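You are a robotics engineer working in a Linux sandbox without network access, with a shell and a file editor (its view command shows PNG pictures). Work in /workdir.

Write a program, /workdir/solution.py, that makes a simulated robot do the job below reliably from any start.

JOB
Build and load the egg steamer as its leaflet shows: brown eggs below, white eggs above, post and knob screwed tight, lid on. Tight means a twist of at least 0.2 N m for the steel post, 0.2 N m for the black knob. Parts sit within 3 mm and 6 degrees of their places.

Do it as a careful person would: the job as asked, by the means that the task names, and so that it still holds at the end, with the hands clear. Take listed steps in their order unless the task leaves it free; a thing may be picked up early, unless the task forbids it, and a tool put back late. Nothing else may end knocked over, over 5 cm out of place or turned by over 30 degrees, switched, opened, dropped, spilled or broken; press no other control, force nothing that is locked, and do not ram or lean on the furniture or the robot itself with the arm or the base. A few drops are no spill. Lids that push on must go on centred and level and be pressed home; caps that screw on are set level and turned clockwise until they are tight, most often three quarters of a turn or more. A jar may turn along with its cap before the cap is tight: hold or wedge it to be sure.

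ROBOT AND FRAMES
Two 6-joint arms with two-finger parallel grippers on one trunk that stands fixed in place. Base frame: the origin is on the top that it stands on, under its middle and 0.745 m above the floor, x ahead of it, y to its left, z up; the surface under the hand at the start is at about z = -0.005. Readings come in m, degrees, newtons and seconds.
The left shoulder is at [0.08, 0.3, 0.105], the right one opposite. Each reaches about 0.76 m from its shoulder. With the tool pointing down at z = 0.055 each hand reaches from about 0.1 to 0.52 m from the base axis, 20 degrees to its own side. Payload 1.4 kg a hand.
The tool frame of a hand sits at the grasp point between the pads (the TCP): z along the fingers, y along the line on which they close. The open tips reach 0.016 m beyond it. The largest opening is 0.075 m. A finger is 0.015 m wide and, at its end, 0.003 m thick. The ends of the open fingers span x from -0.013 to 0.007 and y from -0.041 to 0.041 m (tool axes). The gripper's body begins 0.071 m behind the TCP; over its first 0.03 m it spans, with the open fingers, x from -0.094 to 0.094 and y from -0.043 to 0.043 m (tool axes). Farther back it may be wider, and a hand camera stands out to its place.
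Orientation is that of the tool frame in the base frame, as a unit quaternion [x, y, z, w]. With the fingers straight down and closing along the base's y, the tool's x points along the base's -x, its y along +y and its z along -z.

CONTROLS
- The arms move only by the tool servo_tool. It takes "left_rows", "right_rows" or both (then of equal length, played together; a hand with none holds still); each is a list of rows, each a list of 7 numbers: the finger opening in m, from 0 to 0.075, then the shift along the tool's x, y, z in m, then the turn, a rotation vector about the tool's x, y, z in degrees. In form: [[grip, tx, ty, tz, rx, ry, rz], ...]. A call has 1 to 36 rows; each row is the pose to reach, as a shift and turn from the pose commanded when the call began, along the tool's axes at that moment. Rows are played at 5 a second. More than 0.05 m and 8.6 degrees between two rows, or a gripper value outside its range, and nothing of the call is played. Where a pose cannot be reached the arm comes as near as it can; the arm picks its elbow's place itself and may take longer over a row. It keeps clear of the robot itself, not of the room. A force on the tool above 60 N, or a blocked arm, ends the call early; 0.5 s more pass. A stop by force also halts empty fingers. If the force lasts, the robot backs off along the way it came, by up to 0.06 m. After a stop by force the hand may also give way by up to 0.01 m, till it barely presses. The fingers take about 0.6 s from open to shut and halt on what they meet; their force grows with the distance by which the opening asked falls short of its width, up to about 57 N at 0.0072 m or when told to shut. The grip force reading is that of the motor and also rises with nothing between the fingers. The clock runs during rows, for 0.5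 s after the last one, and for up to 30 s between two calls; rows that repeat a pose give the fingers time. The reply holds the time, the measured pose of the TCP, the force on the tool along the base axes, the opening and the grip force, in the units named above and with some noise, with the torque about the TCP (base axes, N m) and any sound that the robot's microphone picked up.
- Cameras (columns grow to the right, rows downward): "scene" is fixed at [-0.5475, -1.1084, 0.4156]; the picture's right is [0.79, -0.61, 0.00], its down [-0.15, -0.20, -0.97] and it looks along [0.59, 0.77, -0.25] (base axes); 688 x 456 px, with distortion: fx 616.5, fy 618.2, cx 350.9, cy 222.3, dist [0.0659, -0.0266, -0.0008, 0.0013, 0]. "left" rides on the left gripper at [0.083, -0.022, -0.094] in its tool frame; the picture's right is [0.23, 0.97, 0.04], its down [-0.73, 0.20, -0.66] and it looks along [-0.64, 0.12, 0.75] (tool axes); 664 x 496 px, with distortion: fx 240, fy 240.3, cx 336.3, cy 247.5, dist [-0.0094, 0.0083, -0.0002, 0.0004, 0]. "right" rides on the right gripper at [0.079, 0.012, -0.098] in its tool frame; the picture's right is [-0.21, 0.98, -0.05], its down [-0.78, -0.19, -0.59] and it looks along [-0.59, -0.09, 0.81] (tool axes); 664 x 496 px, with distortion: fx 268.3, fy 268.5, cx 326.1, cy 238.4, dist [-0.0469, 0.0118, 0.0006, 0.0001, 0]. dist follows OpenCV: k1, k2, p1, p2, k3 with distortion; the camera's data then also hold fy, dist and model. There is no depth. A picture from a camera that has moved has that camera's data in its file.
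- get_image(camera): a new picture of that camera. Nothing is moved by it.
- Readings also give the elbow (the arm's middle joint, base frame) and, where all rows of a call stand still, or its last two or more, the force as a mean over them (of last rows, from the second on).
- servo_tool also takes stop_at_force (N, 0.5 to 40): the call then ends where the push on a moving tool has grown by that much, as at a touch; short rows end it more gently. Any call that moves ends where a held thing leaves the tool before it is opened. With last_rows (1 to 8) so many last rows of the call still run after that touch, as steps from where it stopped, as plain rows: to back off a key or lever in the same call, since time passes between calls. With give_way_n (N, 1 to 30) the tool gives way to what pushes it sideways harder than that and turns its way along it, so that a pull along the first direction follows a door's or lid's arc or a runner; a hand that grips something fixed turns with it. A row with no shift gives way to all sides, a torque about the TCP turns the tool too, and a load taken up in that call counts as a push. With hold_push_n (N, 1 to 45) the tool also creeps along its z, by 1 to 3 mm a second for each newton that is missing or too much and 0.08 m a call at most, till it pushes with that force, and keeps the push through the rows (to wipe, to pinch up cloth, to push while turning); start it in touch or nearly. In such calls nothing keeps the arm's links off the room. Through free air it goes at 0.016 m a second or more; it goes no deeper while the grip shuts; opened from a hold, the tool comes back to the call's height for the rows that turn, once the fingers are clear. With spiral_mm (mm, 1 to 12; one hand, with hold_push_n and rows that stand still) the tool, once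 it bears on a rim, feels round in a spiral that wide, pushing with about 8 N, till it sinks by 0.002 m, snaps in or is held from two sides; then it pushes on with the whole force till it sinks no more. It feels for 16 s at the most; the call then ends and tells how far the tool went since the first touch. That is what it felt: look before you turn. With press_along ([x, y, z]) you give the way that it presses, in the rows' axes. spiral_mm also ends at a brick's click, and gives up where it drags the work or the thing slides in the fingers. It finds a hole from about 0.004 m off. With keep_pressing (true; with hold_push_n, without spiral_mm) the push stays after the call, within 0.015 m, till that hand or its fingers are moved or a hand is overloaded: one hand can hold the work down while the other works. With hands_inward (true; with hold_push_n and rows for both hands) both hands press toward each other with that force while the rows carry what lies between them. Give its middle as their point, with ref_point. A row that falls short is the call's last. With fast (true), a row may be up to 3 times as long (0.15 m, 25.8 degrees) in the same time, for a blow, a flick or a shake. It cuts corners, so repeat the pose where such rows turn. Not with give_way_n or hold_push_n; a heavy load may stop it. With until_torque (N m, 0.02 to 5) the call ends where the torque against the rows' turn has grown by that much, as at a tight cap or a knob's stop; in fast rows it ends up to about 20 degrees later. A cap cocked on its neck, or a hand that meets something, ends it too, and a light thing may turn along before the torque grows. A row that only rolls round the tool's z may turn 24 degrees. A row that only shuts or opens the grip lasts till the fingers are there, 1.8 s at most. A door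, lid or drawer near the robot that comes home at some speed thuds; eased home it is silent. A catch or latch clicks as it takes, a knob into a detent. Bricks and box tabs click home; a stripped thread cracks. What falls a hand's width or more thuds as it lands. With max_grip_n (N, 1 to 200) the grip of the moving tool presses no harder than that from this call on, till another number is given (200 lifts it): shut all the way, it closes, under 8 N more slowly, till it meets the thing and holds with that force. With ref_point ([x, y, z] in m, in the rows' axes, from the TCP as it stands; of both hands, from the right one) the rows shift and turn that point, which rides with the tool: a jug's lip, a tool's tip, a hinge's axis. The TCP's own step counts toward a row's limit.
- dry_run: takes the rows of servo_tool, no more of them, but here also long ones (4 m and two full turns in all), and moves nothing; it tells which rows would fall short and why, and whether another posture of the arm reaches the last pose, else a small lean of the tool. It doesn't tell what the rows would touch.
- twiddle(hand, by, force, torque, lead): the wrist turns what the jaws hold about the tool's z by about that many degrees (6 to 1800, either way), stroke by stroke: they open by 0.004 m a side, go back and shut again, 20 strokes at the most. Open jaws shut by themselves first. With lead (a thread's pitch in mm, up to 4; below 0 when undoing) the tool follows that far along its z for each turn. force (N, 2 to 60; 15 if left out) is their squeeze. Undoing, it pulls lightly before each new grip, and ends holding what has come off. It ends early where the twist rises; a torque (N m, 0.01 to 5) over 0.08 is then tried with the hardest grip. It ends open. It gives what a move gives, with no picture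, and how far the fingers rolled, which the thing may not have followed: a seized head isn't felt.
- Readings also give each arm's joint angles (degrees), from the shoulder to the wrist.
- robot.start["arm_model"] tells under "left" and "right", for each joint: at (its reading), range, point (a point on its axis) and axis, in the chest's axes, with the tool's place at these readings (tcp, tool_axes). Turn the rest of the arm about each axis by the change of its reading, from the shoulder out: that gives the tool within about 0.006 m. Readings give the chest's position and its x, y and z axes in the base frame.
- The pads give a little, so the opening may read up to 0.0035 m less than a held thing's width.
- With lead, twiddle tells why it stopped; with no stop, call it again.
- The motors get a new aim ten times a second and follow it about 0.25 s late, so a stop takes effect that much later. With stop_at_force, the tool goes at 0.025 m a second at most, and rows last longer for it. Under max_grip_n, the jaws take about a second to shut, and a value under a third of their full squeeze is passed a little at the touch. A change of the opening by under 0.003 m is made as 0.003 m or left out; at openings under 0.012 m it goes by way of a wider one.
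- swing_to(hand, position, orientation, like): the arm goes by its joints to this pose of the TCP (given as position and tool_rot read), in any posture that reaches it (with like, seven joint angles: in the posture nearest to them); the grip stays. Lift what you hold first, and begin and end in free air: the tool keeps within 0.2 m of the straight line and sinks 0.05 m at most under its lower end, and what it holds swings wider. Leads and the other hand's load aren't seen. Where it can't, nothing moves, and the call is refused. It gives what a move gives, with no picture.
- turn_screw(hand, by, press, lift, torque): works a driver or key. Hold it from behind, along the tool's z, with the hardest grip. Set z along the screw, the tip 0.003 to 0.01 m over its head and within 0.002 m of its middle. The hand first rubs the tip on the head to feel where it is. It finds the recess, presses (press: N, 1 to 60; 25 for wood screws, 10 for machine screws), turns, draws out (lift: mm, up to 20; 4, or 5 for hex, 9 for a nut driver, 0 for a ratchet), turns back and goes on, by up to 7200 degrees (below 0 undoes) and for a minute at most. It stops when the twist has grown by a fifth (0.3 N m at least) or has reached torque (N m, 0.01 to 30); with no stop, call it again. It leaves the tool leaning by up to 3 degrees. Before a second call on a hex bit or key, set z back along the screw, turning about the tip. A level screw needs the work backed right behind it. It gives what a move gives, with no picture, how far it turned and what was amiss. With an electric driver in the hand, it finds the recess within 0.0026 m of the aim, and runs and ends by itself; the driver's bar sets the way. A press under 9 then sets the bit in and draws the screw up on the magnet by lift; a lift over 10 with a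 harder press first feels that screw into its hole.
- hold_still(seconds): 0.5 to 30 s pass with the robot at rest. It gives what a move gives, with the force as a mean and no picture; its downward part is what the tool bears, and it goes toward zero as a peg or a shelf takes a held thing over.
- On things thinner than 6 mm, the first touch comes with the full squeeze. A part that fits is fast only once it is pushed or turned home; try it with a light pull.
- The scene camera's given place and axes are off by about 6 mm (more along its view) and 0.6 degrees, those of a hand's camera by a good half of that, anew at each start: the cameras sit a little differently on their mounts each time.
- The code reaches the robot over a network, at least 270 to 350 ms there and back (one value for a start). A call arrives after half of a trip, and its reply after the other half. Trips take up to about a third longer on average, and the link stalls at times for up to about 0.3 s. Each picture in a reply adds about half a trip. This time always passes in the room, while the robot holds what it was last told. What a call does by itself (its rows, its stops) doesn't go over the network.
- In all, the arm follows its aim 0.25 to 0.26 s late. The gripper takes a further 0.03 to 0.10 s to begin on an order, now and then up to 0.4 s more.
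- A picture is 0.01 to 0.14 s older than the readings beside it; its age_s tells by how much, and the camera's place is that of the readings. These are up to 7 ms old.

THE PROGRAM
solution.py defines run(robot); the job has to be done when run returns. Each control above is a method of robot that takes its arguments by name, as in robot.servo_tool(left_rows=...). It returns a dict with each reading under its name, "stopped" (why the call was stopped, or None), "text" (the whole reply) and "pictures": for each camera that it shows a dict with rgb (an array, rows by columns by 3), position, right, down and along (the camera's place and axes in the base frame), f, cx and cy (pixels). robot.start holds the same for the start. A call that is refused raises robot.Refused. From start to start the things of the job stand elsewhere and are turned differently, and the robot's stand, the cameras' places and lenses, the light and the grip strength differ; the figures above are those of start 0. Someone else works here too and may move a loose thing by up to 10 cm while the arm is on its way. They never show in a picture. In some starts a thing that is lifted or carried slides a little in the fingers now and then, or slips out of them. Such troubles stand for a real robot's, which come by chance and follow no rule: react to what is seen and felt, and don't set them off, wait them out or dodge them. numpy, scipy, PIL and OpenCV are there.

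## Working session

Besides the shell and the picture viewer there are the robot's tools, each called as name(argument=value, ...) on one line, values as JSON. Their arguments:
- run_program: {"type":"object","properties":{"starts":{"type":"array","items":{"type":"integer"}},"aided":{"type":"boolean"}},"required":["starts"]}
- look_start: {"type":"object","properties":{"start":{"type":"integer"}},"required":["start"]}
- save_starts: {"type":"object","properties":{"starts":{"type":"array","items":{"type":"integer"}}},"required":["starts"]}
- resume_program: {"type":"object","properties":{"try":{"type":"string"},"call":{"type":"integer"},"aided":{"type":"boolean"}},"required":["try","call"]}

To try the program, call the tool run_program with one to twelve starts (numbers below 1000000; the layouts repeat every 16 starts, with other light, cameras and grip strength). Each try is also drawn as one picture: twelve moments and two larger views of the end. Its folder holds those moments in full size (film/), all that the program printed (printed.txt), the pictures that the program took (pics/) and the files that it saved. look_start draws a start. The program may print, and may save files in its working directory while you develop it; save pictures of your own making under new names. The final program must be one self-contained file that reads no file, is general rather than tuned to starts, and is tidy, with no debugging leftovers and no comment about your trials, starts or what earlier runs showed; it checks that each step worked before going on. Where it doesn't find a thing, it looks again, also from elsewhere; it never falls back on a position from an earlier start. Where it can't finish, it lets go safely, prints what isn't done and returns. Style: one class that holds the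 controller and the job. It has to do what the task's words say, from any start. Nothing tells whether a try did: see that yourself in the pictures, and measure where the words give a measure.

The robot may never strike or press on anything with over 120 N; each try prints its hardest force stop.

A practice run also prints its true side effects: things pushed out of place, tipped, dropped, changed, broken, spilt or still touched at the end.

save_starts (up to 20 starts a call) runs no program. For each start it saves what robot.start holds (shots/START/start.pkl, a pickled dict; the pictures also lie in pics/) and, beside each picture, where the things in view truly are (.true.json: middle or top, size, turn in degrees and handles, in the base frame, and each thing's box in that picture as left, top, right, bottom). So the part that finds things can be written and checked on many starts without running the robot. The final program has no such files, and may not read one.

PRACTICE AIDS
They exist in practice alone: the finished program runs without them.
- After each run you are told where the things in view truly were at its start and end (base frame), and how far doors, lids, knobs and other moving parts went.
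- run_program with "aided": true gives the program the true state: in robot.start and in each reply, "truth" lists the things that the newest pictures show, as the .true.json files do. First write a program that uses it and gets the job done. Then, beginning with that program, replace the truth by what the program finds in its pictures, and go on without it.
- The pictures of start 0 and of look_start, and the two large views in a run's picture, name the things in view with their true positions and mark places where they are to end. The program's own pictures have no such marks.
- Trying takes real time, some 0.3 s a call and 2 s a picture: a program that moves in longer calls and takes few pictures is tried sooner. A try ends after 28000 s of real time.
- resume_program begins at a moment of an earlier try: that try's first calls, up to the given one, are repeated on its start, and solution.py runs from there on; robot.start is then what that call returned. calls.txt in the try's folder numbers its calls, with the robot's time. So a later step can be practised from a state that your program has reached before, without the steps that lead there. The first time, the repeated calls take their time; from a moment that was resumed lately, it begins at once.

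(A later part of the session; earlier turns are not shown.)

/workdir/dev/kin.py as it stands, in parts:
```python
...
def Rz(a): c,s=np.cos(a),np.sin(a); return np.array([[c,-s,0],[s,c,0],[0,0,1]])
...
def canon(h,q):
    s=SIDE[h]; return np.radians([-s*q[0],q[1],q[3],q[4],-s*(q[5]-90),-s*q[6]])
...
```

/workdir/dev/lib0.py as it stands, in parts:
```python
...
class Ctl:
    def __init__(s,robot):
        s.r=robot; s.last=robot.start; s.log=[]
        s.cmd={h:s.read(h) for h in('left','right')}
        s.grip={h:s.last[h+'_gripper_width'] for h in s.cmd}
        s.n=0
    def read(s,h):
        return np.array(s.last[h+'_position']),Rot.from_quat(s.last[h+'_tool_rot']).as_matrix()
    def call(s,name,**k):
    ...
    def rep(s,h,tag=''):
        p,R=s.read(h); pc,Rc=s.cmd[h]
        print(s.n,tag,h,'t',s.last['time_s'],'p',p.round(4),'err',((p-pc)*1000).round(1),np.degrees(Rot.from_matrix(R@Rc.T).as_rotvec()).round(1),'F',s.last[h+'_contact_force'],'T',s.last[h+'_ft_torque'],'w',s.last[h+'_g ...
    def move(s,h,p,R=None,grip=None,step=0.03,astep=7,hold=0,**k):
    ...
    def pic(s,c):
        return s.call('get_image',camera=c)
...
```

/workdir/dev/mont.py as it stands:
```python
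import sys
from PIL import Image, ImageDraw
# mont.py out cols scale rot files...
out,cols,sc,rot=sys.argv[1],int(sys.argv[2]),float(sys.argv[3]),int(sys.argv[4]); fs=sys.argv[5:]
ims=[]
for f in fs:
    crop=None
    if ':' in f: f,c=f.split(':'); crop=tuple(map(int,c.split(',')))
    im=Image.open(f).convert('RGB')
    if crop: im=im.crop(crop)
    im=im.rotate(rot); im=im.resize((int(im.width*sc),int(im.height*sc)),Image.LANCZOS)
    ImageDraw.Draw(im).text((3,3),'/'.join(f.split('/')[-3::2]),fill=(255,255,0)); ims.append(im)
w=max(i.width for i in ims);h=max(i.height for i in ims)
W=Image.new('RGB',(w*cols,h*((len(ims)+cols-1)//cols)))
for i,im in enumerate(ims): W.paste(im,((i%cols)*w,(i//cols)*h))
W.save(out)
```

View /workdir/dev/m.png

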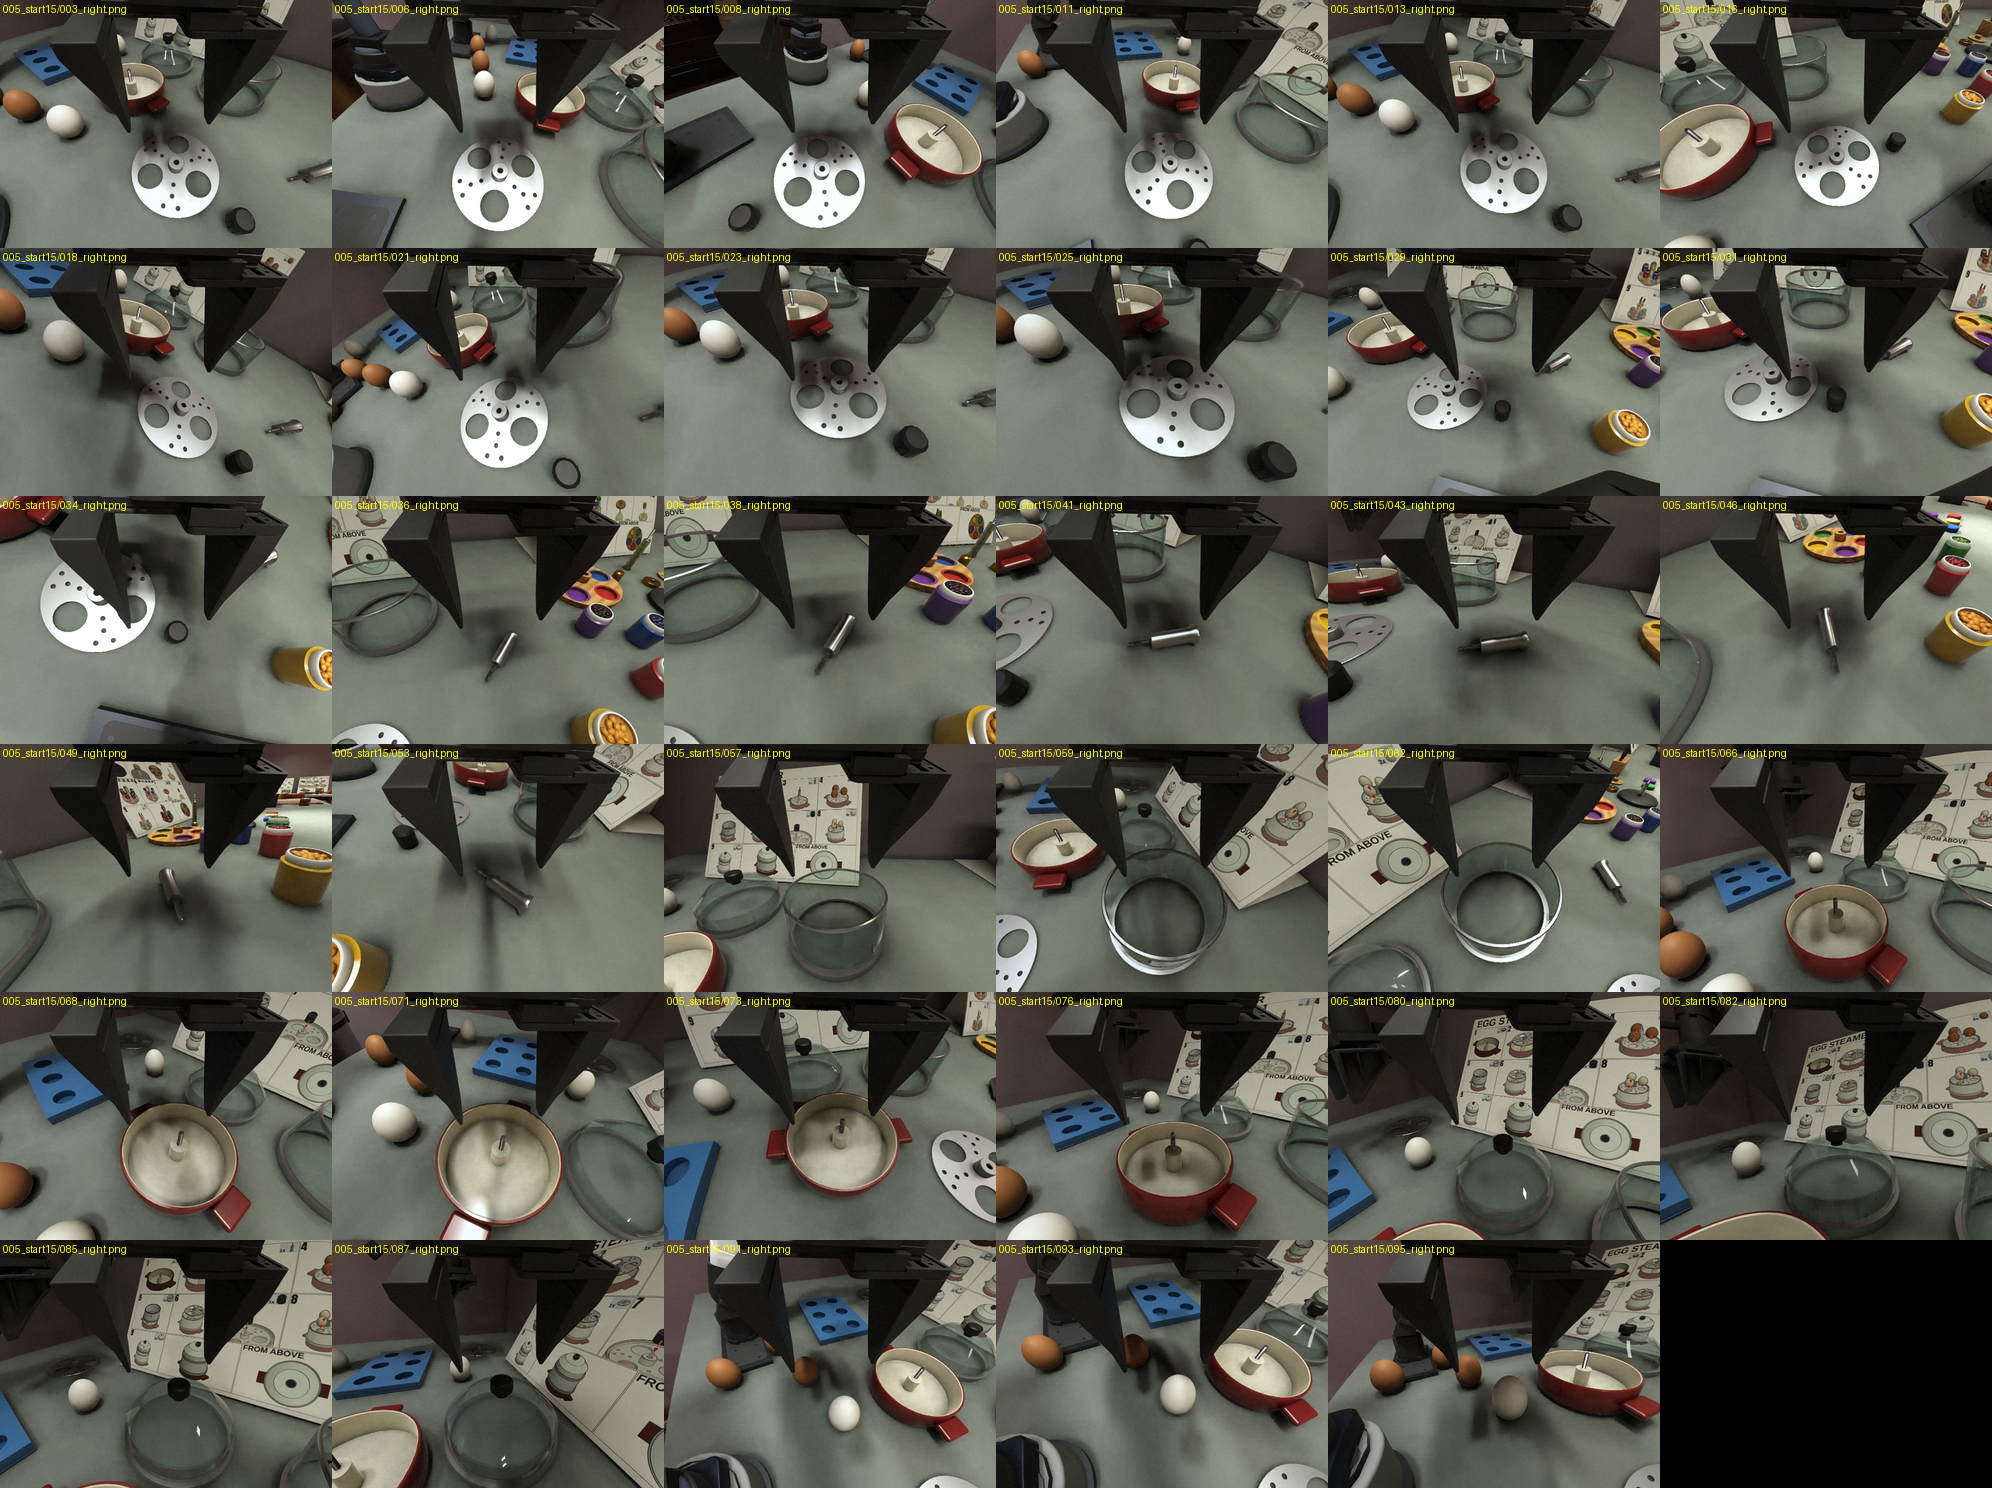

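```bash
cd /workdir; python3 - <<'E'
import pickle
st,log=pickle.load(open('/workdir/runs/005_start15/log.pkl','rb'))
seen=set()
for i,l in enumerate(log):
    for k,v in l[2].items():
        if k not in st and k not in('taken',): print(i,k,v)
E
P=runs/005_start15/pics; python3 dev/mont.py dev/m.png 3 2.0 180 $P/025_right.png:140,50,470,330 $P/041_right.png:160,80,490,360 $P/076_right.png:110,10,440,290 $P/057_right.png:150,0,480,280 $P/059_right.png:170,20,500,300 $P/082_right.png:150,0,480,280
```

```text
1 right joints allow a turn about the tool's z of [120.0, -120.0]
3 right joints allow a turn about the tool's z of [180.0, -60.0]
5 right joints allow a turn about the tool's z of [220.0, -20.0]
7 right joints allow a turn about the tool's z of [150.0, -90.0]
9 right joints allow a turn about the tool's z of [120.0, -120.0]
11 right joints allow a turn about the tool's z of [60.0, -180.0]
13 right joints allow a turn about the tool's z of [100.0, -150.0]
15 right joints allow a turn about the tool's z of [150.0, -100.0]
17 right joints allow a turn about the tool's z of [130.0, -130.0]
19 right joints allow a turn about the tool's z of [120.0, -120.0]
21 right joints allow a turn about the tool's z of [120.0, -120.0]
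22 right joints allow a turn about the tool's z of [130.0, -130.0]
24 right hand out of reach, approached as far as the arm can row 2 (row 2: the arm would meet the robot's body; short by 0.01 m and 0.0 degrees)
24 right joints allow a turn about the tool's z of [110.0, 0.0]
26 right joints allow a turn about the tool's z of [120.0, -120.0]
28 right joints allow a turn about the tool's z of [120.0, -120.0]
30 right joints allow a turn about the tool's z of [120.0, -120.0]
32 right joints allow a turn about the tool's z of [170.0, -70.0]
34 right joints allow a turn about the tool's z of [190.0, -60.0]
36 right joints allow a turn about the tool's z of [80.0, -160.0]
38 right joints allow a turn about the tool's z of [70.0, -180.0]
40 right joints allow a turn about the tool's z of [220.0, -20.0]
41 left_mean force [0.56, -0.14, 0.11]
41 right_mean force [-2.32, -0.86, -1.27]
41 right joints allow a turn about the tool's z of [220.0, -20.0]
43 right joints allow a turn about the tool's z of [220.0, -20.0]
44 right joints allow a turn about the tool's z of [120.0, -120.0]
46 right joints allow a turn about the tool's z of [40.0, -60.0]
48 right joints allow a turn about the tool's z of [60.0, -30.0]
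50 right joints allow a turn about the tool's z of [60.0, 0.0]
51 right joints allow a turn about the tool's z of [120.0, -120.0]
53 right joints allow a turn about the tool's z of [120.0, -120.0]
55 right joints allow a turn about the tool's z of [180.0, -60.0]
57 right joints allow a turn about the tool's z of [60.0, -180.0]
59 right joints allow a turn about the tool's z of [120.0, -120.0]
61 right joints allow a turn about the tool's z of [120.0, -120.0]
62 right joints allow a turn about the tool's z of [120.0, -120.0]
64 right joints allow a turn about the tool's z of [120.0, -120.0]
66 right joints allow a turn about the tool's z of [120.0, -120.0]
68 right joints allow a turn about the tool's z of [160.0, -70.0]
70 right joints allow a turn about the tool's z of [10.0, -70.0]
71 right joints allow a turn about the tool's z of [120.0, -120.0]
73 right joints allow a turn about the tool's z of [120.0, -120.0]
75 right joints allow a turn about the tool's z of [120.0, -120.0]
```

View /workdir/dev/m.png

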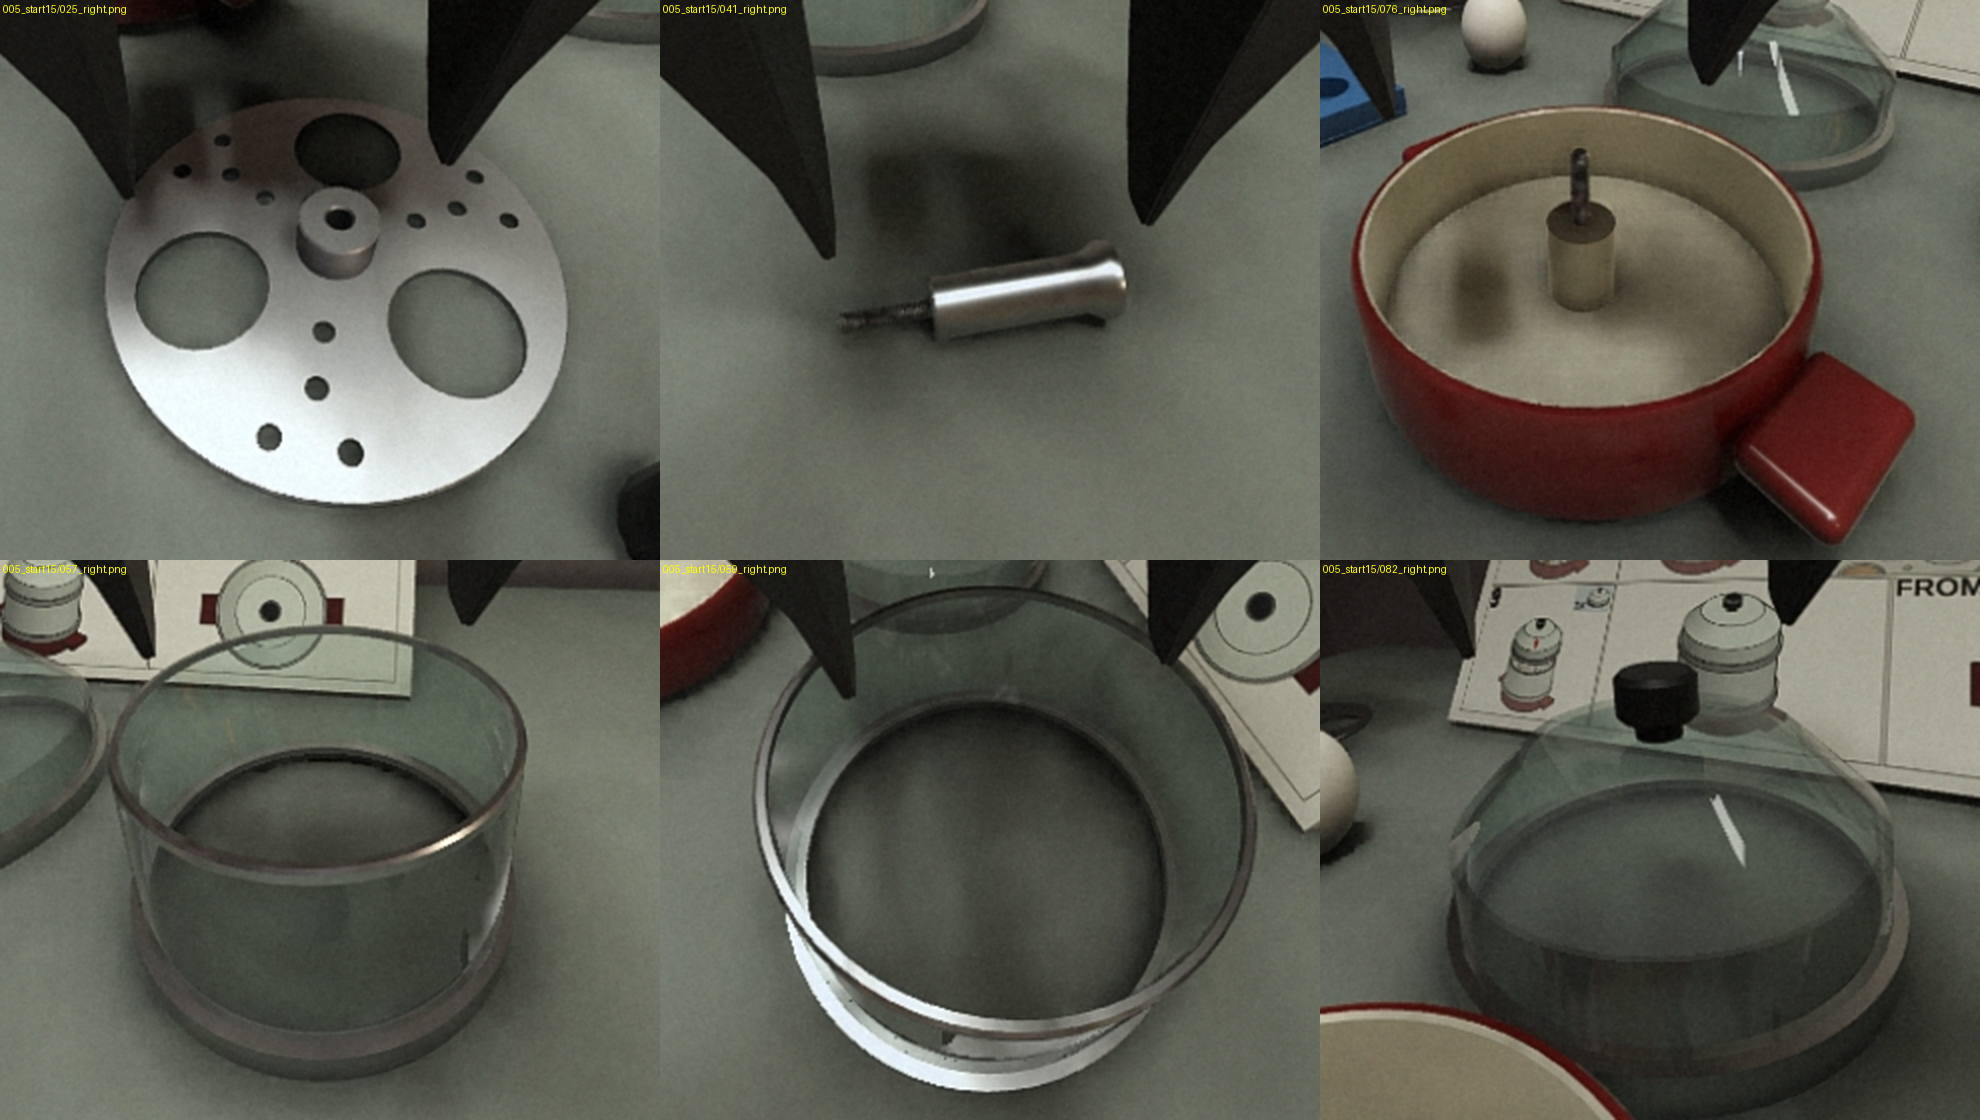

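save_starts(starts=[16,17,18,19,20,21,22,23,24,25,26,27,28,29,30,31,32,35,42,44])

```text
shots/16: start.pkl, pics/000_scene.true.json, pics/000_right.true.json, pics/000_left.true.json
shots/17: start.pkl, pics/000_scene.true.json, pics/000_right.true.json, pics/000_left.true.json
shots/18: start.pkl, pics/000_scene.true.json, pics/000_right.true.json, pics/000_left.true.json
shots/19: start.pkl, pics/000_scene.true.json, pics/000_right.true.json, pics/000_left.true.json
shots/20: start.pkl, pics/000_scene.true.json, pics/000_right.true.json, pics/000_left.true.json
shots/21: start.pkl, pics/000_scene.true.json, pics/000_right.true.json, pics/000_left.true.json
shots/22: start.pkl, pics/000_scene.true.json, pics/000_right.true.json, pics/000_left.true.json
shots/23: start.pkl, pics/000_scene.true.json, pics/000_right.true.json, pics/000_left.true.json
start 24: the simulator could not run this start; take another
shots/25: start.pkl, pics/000_scene.true.json, pics/000_right.true.json, pics/000_left.true.json
shots/26: start.pkl, 
shots/27: start.pkl, pics/000_scene.true.json, pics/000_right.true.json, pics/000_left.true.json
shots/28: start.pkl, pics/000_scene.true.json, pics/000_right.true.json, pics/000_left.true.json
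shots/29: start.pkl, pics/000_scene.true.json, pics/000_right.true.json, pics/000_left.true.json
shots/30: start.pkl, pics/000_scene.true.json, pics/000_right.true.json, pics/000_left.true.json
shots/31: start.pkl, pics/000_scene.true.json, pics/000_right.true.json, pics/000_left.true.json
shots/32: start.pkl, pics/000_scene.true.json, pics/000_right.true.json, pics/000_left.true.json
shots/35: start.pkl, pics/000_scene.true.json, pics/000_right.true.json, pics/000_left.true.json
shots/42: start.pkl, 
shots/44: start.pkl, pics/000_scene.true.json, pics/000_right.true.json, pics/000_left.true.json
```

```bash
cd /workdir; python3 - <<'E'
import json,glob,pickle,numpy as np
for s in [0,16,32,3,19,35,26,42,12,28,44]:
    fs=glob.glob(f'shots/{s}/pics/*.true.json')
    d=pickle.load(open(f'shots/{s}/start.pkl','rb'))
    print(s,d['pictures']['scene']['position'],d['left_position'],end=' ')
    if not fs: print('none'); continue
    t=json.load(open(fs[0]))['things']
    print([(o['name'][:7],o['centre'],o['size'][0],o['tilt']) for o in t if o['name'] in('steamer base','steel post') or o['tilt']])
E
python3 dev/mont.py dev/m.png 5 0.55 0 shots/{16,17,18,19,20,21,22,23,24,25,26,27,28,29,30,31,32,35,42,44}/pics/000_scene.png
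```

```text
0 [-0.5475 -1.1084  0.4156] [0.396, 0.2955, 0.1208] [('steamer', [0.257, -0.12, 0.024], 0.179, 0), ('steel p', [0.336, -0.491, 0.005], 0.023, 93)]
16 [-0.1362 -0.4321  1.3672] [0.3958, 0.2956, 0.1207] [('steamer', [0.257, -0.12, 0.024], 0.179, 0), ('steel p', [0.335, -0.492, 0.005], 0.023, 93)]
32 [0.1671 0.5089 0.8778] [0.3957, 0.2955, 0.1206] [('steamer', [0.257, -0.12, 0.024], 0.179, 0), ('steel p', [0.335, -0.492, 0.005], 0.023, 93)]
3 [ 0.0853 -0.2777  1.0509] [0.398, 0.2958, 0.1159] [('steamer', [0.212, -0.042, 0.022], 0.181, 0), ('white e', [0.139, -0.258, 0.018], 0.042, 43), ('steel p', [0.262, -0.465, 0.003], 0.023, 93)]
19 [-0.0226 -0.1594  1.0409] [0.3981, 0.2956, 0.1156] [('steamer', [0.212, -0.042, 0.022], 0.181, 0), ('white e', [0.146, -0.232, 0.014], 0.042, 96), ('steel p', [0.263, -0.467, 0.003], 0.023, 93)]
35 [-0.0844 -0.0095  1.0189] [0.3982, 0.2955, 0.1159] [('steamer', [0.212, -0.042, 0.022], 0.181, 0), ('white e', [0.134, -0.224, 0.014], 0.042, 95), ('steel p', [0.263, -0.467, 0.003], 0.023, 93)]
26 [-0.2626 -0.2913  1.4151] [0.3965, 0.2958, 0.1242] none
42 [-0.0731 -0.3061  1.1032] [0.3964, 0.2958, 0.1242] none
12 [-0.0352 -0.3914  1.105 ] [0.3958, 0.2954, 0.1292] [('steamer', [0.196, -0.355, 0.026], 0.177, 0), ('steel p', [0.232, -0.521, 0.007], 0.023, 93)]
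28 [-0.2529 -0.2712  1.4351] [0.3959, 0.2955, 0.1292] [('steamer', [0.196, -0.355, 0.026], 0.177, 0), ('steel p', [0.232, -0.521, 0.007], 0.023, 93)]
44 [-0.2957 -0.3032  1.4171] [0.3959, 0.2957, 0.129] [('steamer', [0.196, -0.355, 0.026], 0.177, 0), ('steel p', [0.233, -0.52, 0.007], 0.023, 93)]Traceback (most recent call last):
  File "/workdir/dev/mont.py", line 9, in <module>
    im=Image.open(f).convert('RGB')
       ~~~~~~~~~~^^^
    fp = builtins.open(filename, "rb")
FileNotFoundError: [Errno 2] No such file or directory: 'shots/24/pics/000_scene.png'
```

View /workdir/dev/m.png

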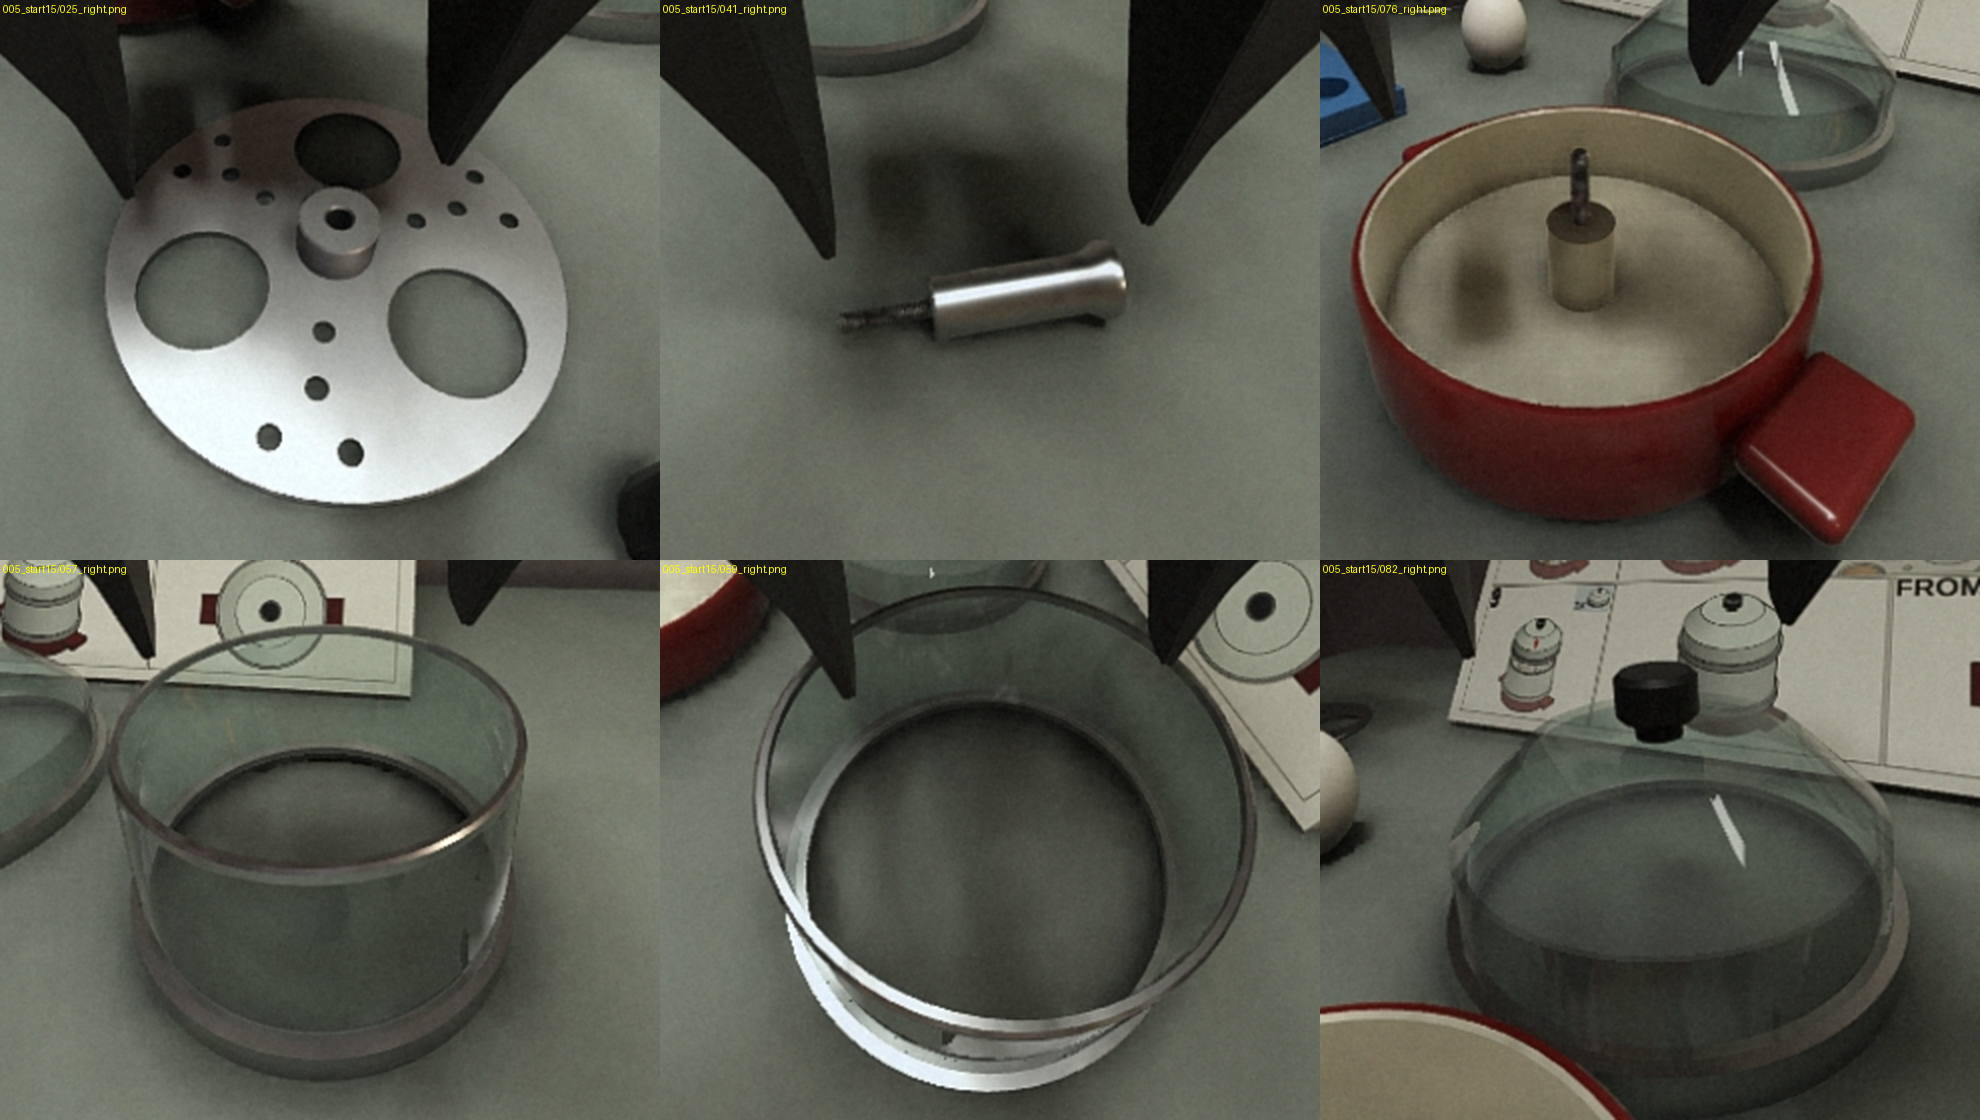

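```bash
cd /workdir; cat > dev/vis0.py <<'E'
import numpy as np, cv2, pickle
from scipy.spatial.transform import Rotation as Rot
from types import SimpleNamespace as NS
from kin import *
np.set_printoptions(precision=2,suppress=True,linewidth=200)
def pose(p=(0,0,0),R=np.eye(3)):
    T=np.eye(4);T[:3,:3]=R;T[:3,3]=p;return T
def inv(T): return pose(-T[:3,:3].T@T[:3,3],T[:3,:3].T)
def expm(v): return pose(v[:3],cv2.Rodrigues(np.asarray(v[3:6],float))[0])
def logm(T): return np.r_[T[:3,3],Rot.from_matrix(T[:3,:3]).as_rotvec()]
def app(T,P): return P@T[:3,:3].T+T[:3,3]
def mmdeg(v): return np.r_[v[:3]*1000,np.degrees(v[3:])]
def mkview(pic,name,rd=None):
    v=NS(name=name,rgb=pic['rgb'],f=np.array([pic['f'],pic['fy']]),c=np.array([pic['cx'],pic['cy']]),dist=np.array(pic['dist']))
    U,_,Vt=np.linalg.svd(np.array([pic['right'],pic['down'],pic['along']]).T)
    v.T0=pose(pic['position'],U@Vt); v.T=v.T0.copy()
    if name!='scene':
        v.tool=pose(rd[name+'_position'],Rot.from_quat(rd[name+'_tool_rot']).as_matrix()); v.q=canon(name,rd[name+'_joint angles']); v.w=rd[name+'_gripper_width']
    im=cv2.GaussianBlur(v.rgb.astype(np.float32),(0,0),0.8)
    v.gx=cv2.Scharr(im,-1,1,0)/32; v.gy=cv2.Scharr(im,-1,0,1)/32; v.im=im
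    v.ok=np.ones(v.rgb.shape[:2],bool)
    return v
def proj(v,P):
    z=np.maximum(P[...,2],1e-3); x=np.clip(P[...,0]/z,-2,2); y=np.clip(P[...,1]/z,-2,2)
    k1,k2,p1,p2,k3=v.dist; r=x*x+y*y; g=1+r*(k1+r*(k2+r*k3))
    return np.stack([x*g+2*p1*x*y+p2*(r+2*x*x),y*g+p1*(r+2*y*y)+2*p2*x*y],-1)*v.f+v.c
def load(run):
    st,log=pickle.load(open(f'/workdir/runs/{run}/log.pkl','rb'))
    V=[];rd=st
    for i,(n,k,r,cmd) in enumerate(log):
        if 'left_position' in r: rd=r
        for c,p in r['pictures'].items():
            v=mkview(p,c,rd);v.truth=r.get('truth');v.call=i+1;v.cmd=cmd.get(c);V.append(v)
    return st,V
def circle(r,z,n,cx=0,cy=0):
    a=(np.arange(n)+.5)*2*np.pi/n;c,s=np.cos(a),np.sin(a)
    return np.stack([cx+r*c,cy+r*s,z+0*a],1),np.stack([-s,c,0*a],1)
def flank(r0,z0,r1,z1,n,eye):
    k=(r1-r0)/(z1-z0); d=np.hypot(eye[0],eye[1]); c=np.clip((r0+k*(eye[2]-z0))/d,-1,1)
    P=[];D=[]
    for sg in(-1,1):
        a=np.arctan2(eye[1],eye[0])+sg*np.arccos(c); u=np.array([np.cos(a),np.sin(a),0])
        A=u*r0+[0,0,z0];B=u*r1+[0,0,z1];t=(np.arange(n)+.5)[:,None]/n
        P.append(A+(B-A)*t);D.append(np.tile((B-A)/np.linalg.norm(B-A),(n,1)))
    return np.vstack(P),np.vstack(D)
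def egg(r,lo,hi,n,eye,taper=0):
    c=np.array([0,0,lo]);e=eye-c;d=np.linalg.norm(e);w=e/d;u=np.cross(w,[0.01,0.02,1]);u/=np.linalg.norm(u);v=np.cross(w,u)
    a=np.arange(n)*2*np.pi/n;m=np.outer(np.cos(a),u)+np.outer(np.sin(a),v);h=np.full(n,r)
    for _ in range(3):
        N=m*np.sqrt(1-(h/d)**2)[:,None]+np.outer(h/d,w);A=np.stack([r+0*a,r+0*a,np.where(N[:,2]>0,hi,lo)],1);h=np.linalg.norm(A*N,axis=1)
    return c+A*A*N/h[:,None],np.cross(N,w)
def hidden(P,eye,solids,eps=0.6):
    "solids: rings (r_in,r_out,z0,z1)"
    D=eye-P;L=np.linalg.norm(D,axis=1);D=D/L[:,None];out=np.zeros(len(P),bool)
    a=D[:,0]**2+D[:,1]**2+1e-12;b=P[:,0]*D[:,0]+P[:,1]*D[:,1];c=P[:,0]**2+P[:,1]**2
    for ri,ro,z0,z1 in solids:
        t0=(z0+eps-P[:,2])/D[:,2];t1=(z1-eps-P[:,2])/D[:,2];t0,t1=np.maximum(np.minimum(t0,t1),0),np.maximum(t0,t1)
        f=lambda t:a*t*t+2*b*t+c
        out|=(t1>t0)&(f(np.clip(-b/a,t0,t1))<(ro-eps)**2)&(np.maximum(f(t0),f(t1))>(ri+eps)**2*(ri>0))
    return out
def sample(img,uv): 
    return cv2.remap(img,uv[...,0].astype(np.float32),uv[...,1].astype(np.float32),cv2.INTER_CUBIC,borderMode=cv2.BORDER_REPLICATE)
def normals(v,P,D):
    uv=proj(v,P);t=proj(v,P+D*1e-4)-uv;t/=np.linalg.norm(t,axis=1)[:,None]+1e-12
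    return uv,np.stack([t[:,1],-t[:,0]],1)
def inside(v,uv):
    H,W=v.ok.shape;m=(uv[:,0]>2)&(uv[:,0]<W-3)&(uv[:,1]>2)&(uv[:,1]<H-3)
    m[m]=v.ok[uv[m,1].round().astype(int),uv[m,0].round().astype(int)];return m
def edges(v,uv,n,reach):
    s=np.arange(-reach-.5,reach+.6,0.5);Q=uv[:,None]+s[None,:,None]*n[:,None]
    gx,gy=sample(v.gx,Q),sample(v.gy,Q)
    a=np.linalg.norm(gx*n[:,None,0:1]+gy*n[:,None,1:2],axis=2);b=np.linalg.norm(gx*n[:,None,1:2]-gy*n[:,None,0:1],axis=2)
    m=a[:,1:-1];pk=(m>a[:,:-2])&(m>=a[:,2:])&(m>2*b[:,1:-1])&(m>2.5)
    sc=pk*np.sqrt(m)*np.exp(-.5*(s[1:-1]/(reach*.6))**2);j=sc.argmax(1);i=np.arange(len(uv))
    l,c,r=a[i,j],a[i,j+1],a[i,j+2];off=s[j+1]+0.25*(l-r)/np.minimum(l-2*c+r,-1e-6)
    return off,np.where(sc[i,j]>0,c,0)
E
cat > dev/shapes0.py <<'E'
from vis0 import *
D=dict(rR=60,rT=2,rH=15.4,rhub=10,rbore=3.6,rC=36,rE=17,s1=26,s2=38,s3=50,s3a=8.5,sr=2.3,
 bR=66.5,bI=63.5,bH=42,bP=9,bPH=34,bS=3,bSH=57,bF=6,bM=65,bFr=62,
 eR=20.8,eL=23,eU=31, kR=11.4,kH=22,kT=9.5,kTH=25,
 pF=11.4,pFH=3,pB=8,pC=10,pH=52,pS=3,pSH=76,
 cR=67,cI=64,cH=75,cL=72,cO=71,cS=8,cJ=64,cK=10,
 lO=71,lS=8,lK=12.5,lK0=66,lK1=77,lG=66.5,lGH=30)
def shape(kind,d,eye):
    d=NS(**d)
    if kind=='rack':
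        L=[circle(d.rR,d.rT,72),circle(d.rhub,d.rH,20),circle(d.rbore,d.rH,8),flank(d.rhub,d.rT+1,d.rhub,d.rH-1,3,eye)]
        for k in range(3):
            a=k*2*np.pi/3;L.append(circle(d.rE,d.rT,24,d.rC*np.cos(a),d.rC*np.sin(a)))
            for r,b in((d.s1,0),(d.s2,0),(d.s3,d.s3a),(d.s3,-d.s3a)):
                b=a+np.pi/3+np.radians(b);L.append(circle(d.sr,d.rT,6,r*np.cos(b),r*np.sin(b)))
        S=[(0,d.rhub,0,d.rH)]
    if kind=='base':
        L=[circle(d.bM,d.bH,90),flank(d.bR,12,d.bR,d.bH-3,6,eye),circle(d.bP,d.bPH,16),flank(d.bP,d.bF+3,d.bP,d.bPH-1,5,eye),flank(d.bS,d.bPH+2,d.bS,d.bSH-2,6,eye),circle(d.bS-.5,d.bSH,8),circle(d.bP,d.bF,16),circle(d.bFr,d.bF,40)]
        S=[(d.bI,d.bR,0,d.bH),(0,d.bP,0,d.bPH),(0,d.bS,0,d.bSH)]
    if kind=='egg':
        L=[egg(d.eR,d.eL,d.eU,36,eye)];S=[(0,d.eR*.8,10,36)]
    if kind=='knob':
        L=[circle(d.kR,0,24),flank(d.kR,1,d.kR,d.kH,6,eye),circle(d.kT,d.kTH,24)];S=[(0,d.kR,0,d.kH)]
    if kind=='post':
        L=[circle(d.pF,0,20),flank(d.pB,d.pC+2,d.pB,d.pH-1,10,eye),flank(d.pF,d.pFH,d.pB,d.pC,2,eye),circle(d.pB,d.pH,16),flank(d.pS,d.pH+2,d.pS,d.pSH-1,6,eye),circle(d.pS,d.pSH,6)]
        S=[(0,d.pF,0,d.pFH+1),(0,d.pB,0,d.pH),(0,d.pS,0,d.pSH)]
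    if kind=='collar':
        L=[circle(d.cR,d.cH,60),circle(d.cI,d.cH,60),circle(d.cO,0,60),circle(d.cO,d.cS,60),circle(d.cJ,d.cK,60)];S=[(d.cJ,d.cO,0,d.cS)]
    if kind=='lid':
        L=[circle(d.lO,0,60),circle(d.lO,d.lS,60),circle(d.lK,d.lK0,20),circle(d.lK,d.lK1,20),flank(d.lK,d.lK0,d.lK,d.lK1,3,eye)];S=[(d.cJ,d.lO,0,d.lS),(0,d.lK,d.lK0,d.lK1)]
    return np.vstack([l[0] for l in L]),np.vstack([l[1] for l in L]),S
KIND={'steamer base':'base','egg rack':'rack','glass collar':'collar','glass lid':'lid','brown egg':'egg','white egg':'egg','black knob':'knob'}
def things(truth):
    return [NS(kind=KIND[o['name']],T=pose([*o['centre'][:2],o['foot_top_z'][0]],Rz(np.radians(o['yaw'])))) for o in truth if o['name'] in KIND]
def outline(v,o,d,s,Tc=None,To=None):
    M=inv(v.T if Tc is None else Tc)@(o.T if To is None else To);eye=inv(M)[:3,3]*1000/s
    P,Dr,S=shape(o.kind,d,eye)
    return app(M,P*s/1000),Dr@M[:3,:3].T,P,eye,S
def draw(v,O,d,s,k=2):
    im=cv2.resize(v.rgb,None,fx=k,fy=k,interpolation=cv2.INTER_CUBIC)
    for o in O:
        Pc,_,P,eye,S=outline(v,o,d,s);uv=proj(v,Pc);m=~hidden(P,eye,S)&inside(v,uv)
        for p in uv[m]: cv2.circle(im,tuple((((p+.5)*k-.5)*16).astype(int)),16,(0,255,0),-1,cv2.LINE_AA,4)
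    return im if v.name=='scene' else im[::-1,::-1]
def show(ims,cols=2,fn='/workdir/dev/m.png',sc=1):
    h=max(i.shape[0] for i in ims);w=max(i.shape[1] for i in ims);W=np.zeros((h*((len(ims)+cols-1)//cols),w*cols,3),np.uint8)
    for i,im in enumerate(ims): W[i//cols*h:i//cols*h+im.shape[0],i%cols*w:i%cols*w+im.shape[1]]=im
    cv2.imwrite(fn,cv2.resize(W[...,::-1],None,fx=sc,fy=sc,interpolation=cv2.INTER_AREA))
E
cd dev; python3 - <<'E'
from shapes0 import *
st,V=load('005_start15');O=things(st['truth']);s=0.211/0.2
show([draw(V[i],O,D,s,1) for i in(0,2,5,9,21,24)],3)
E
```

```text
(no output)
```

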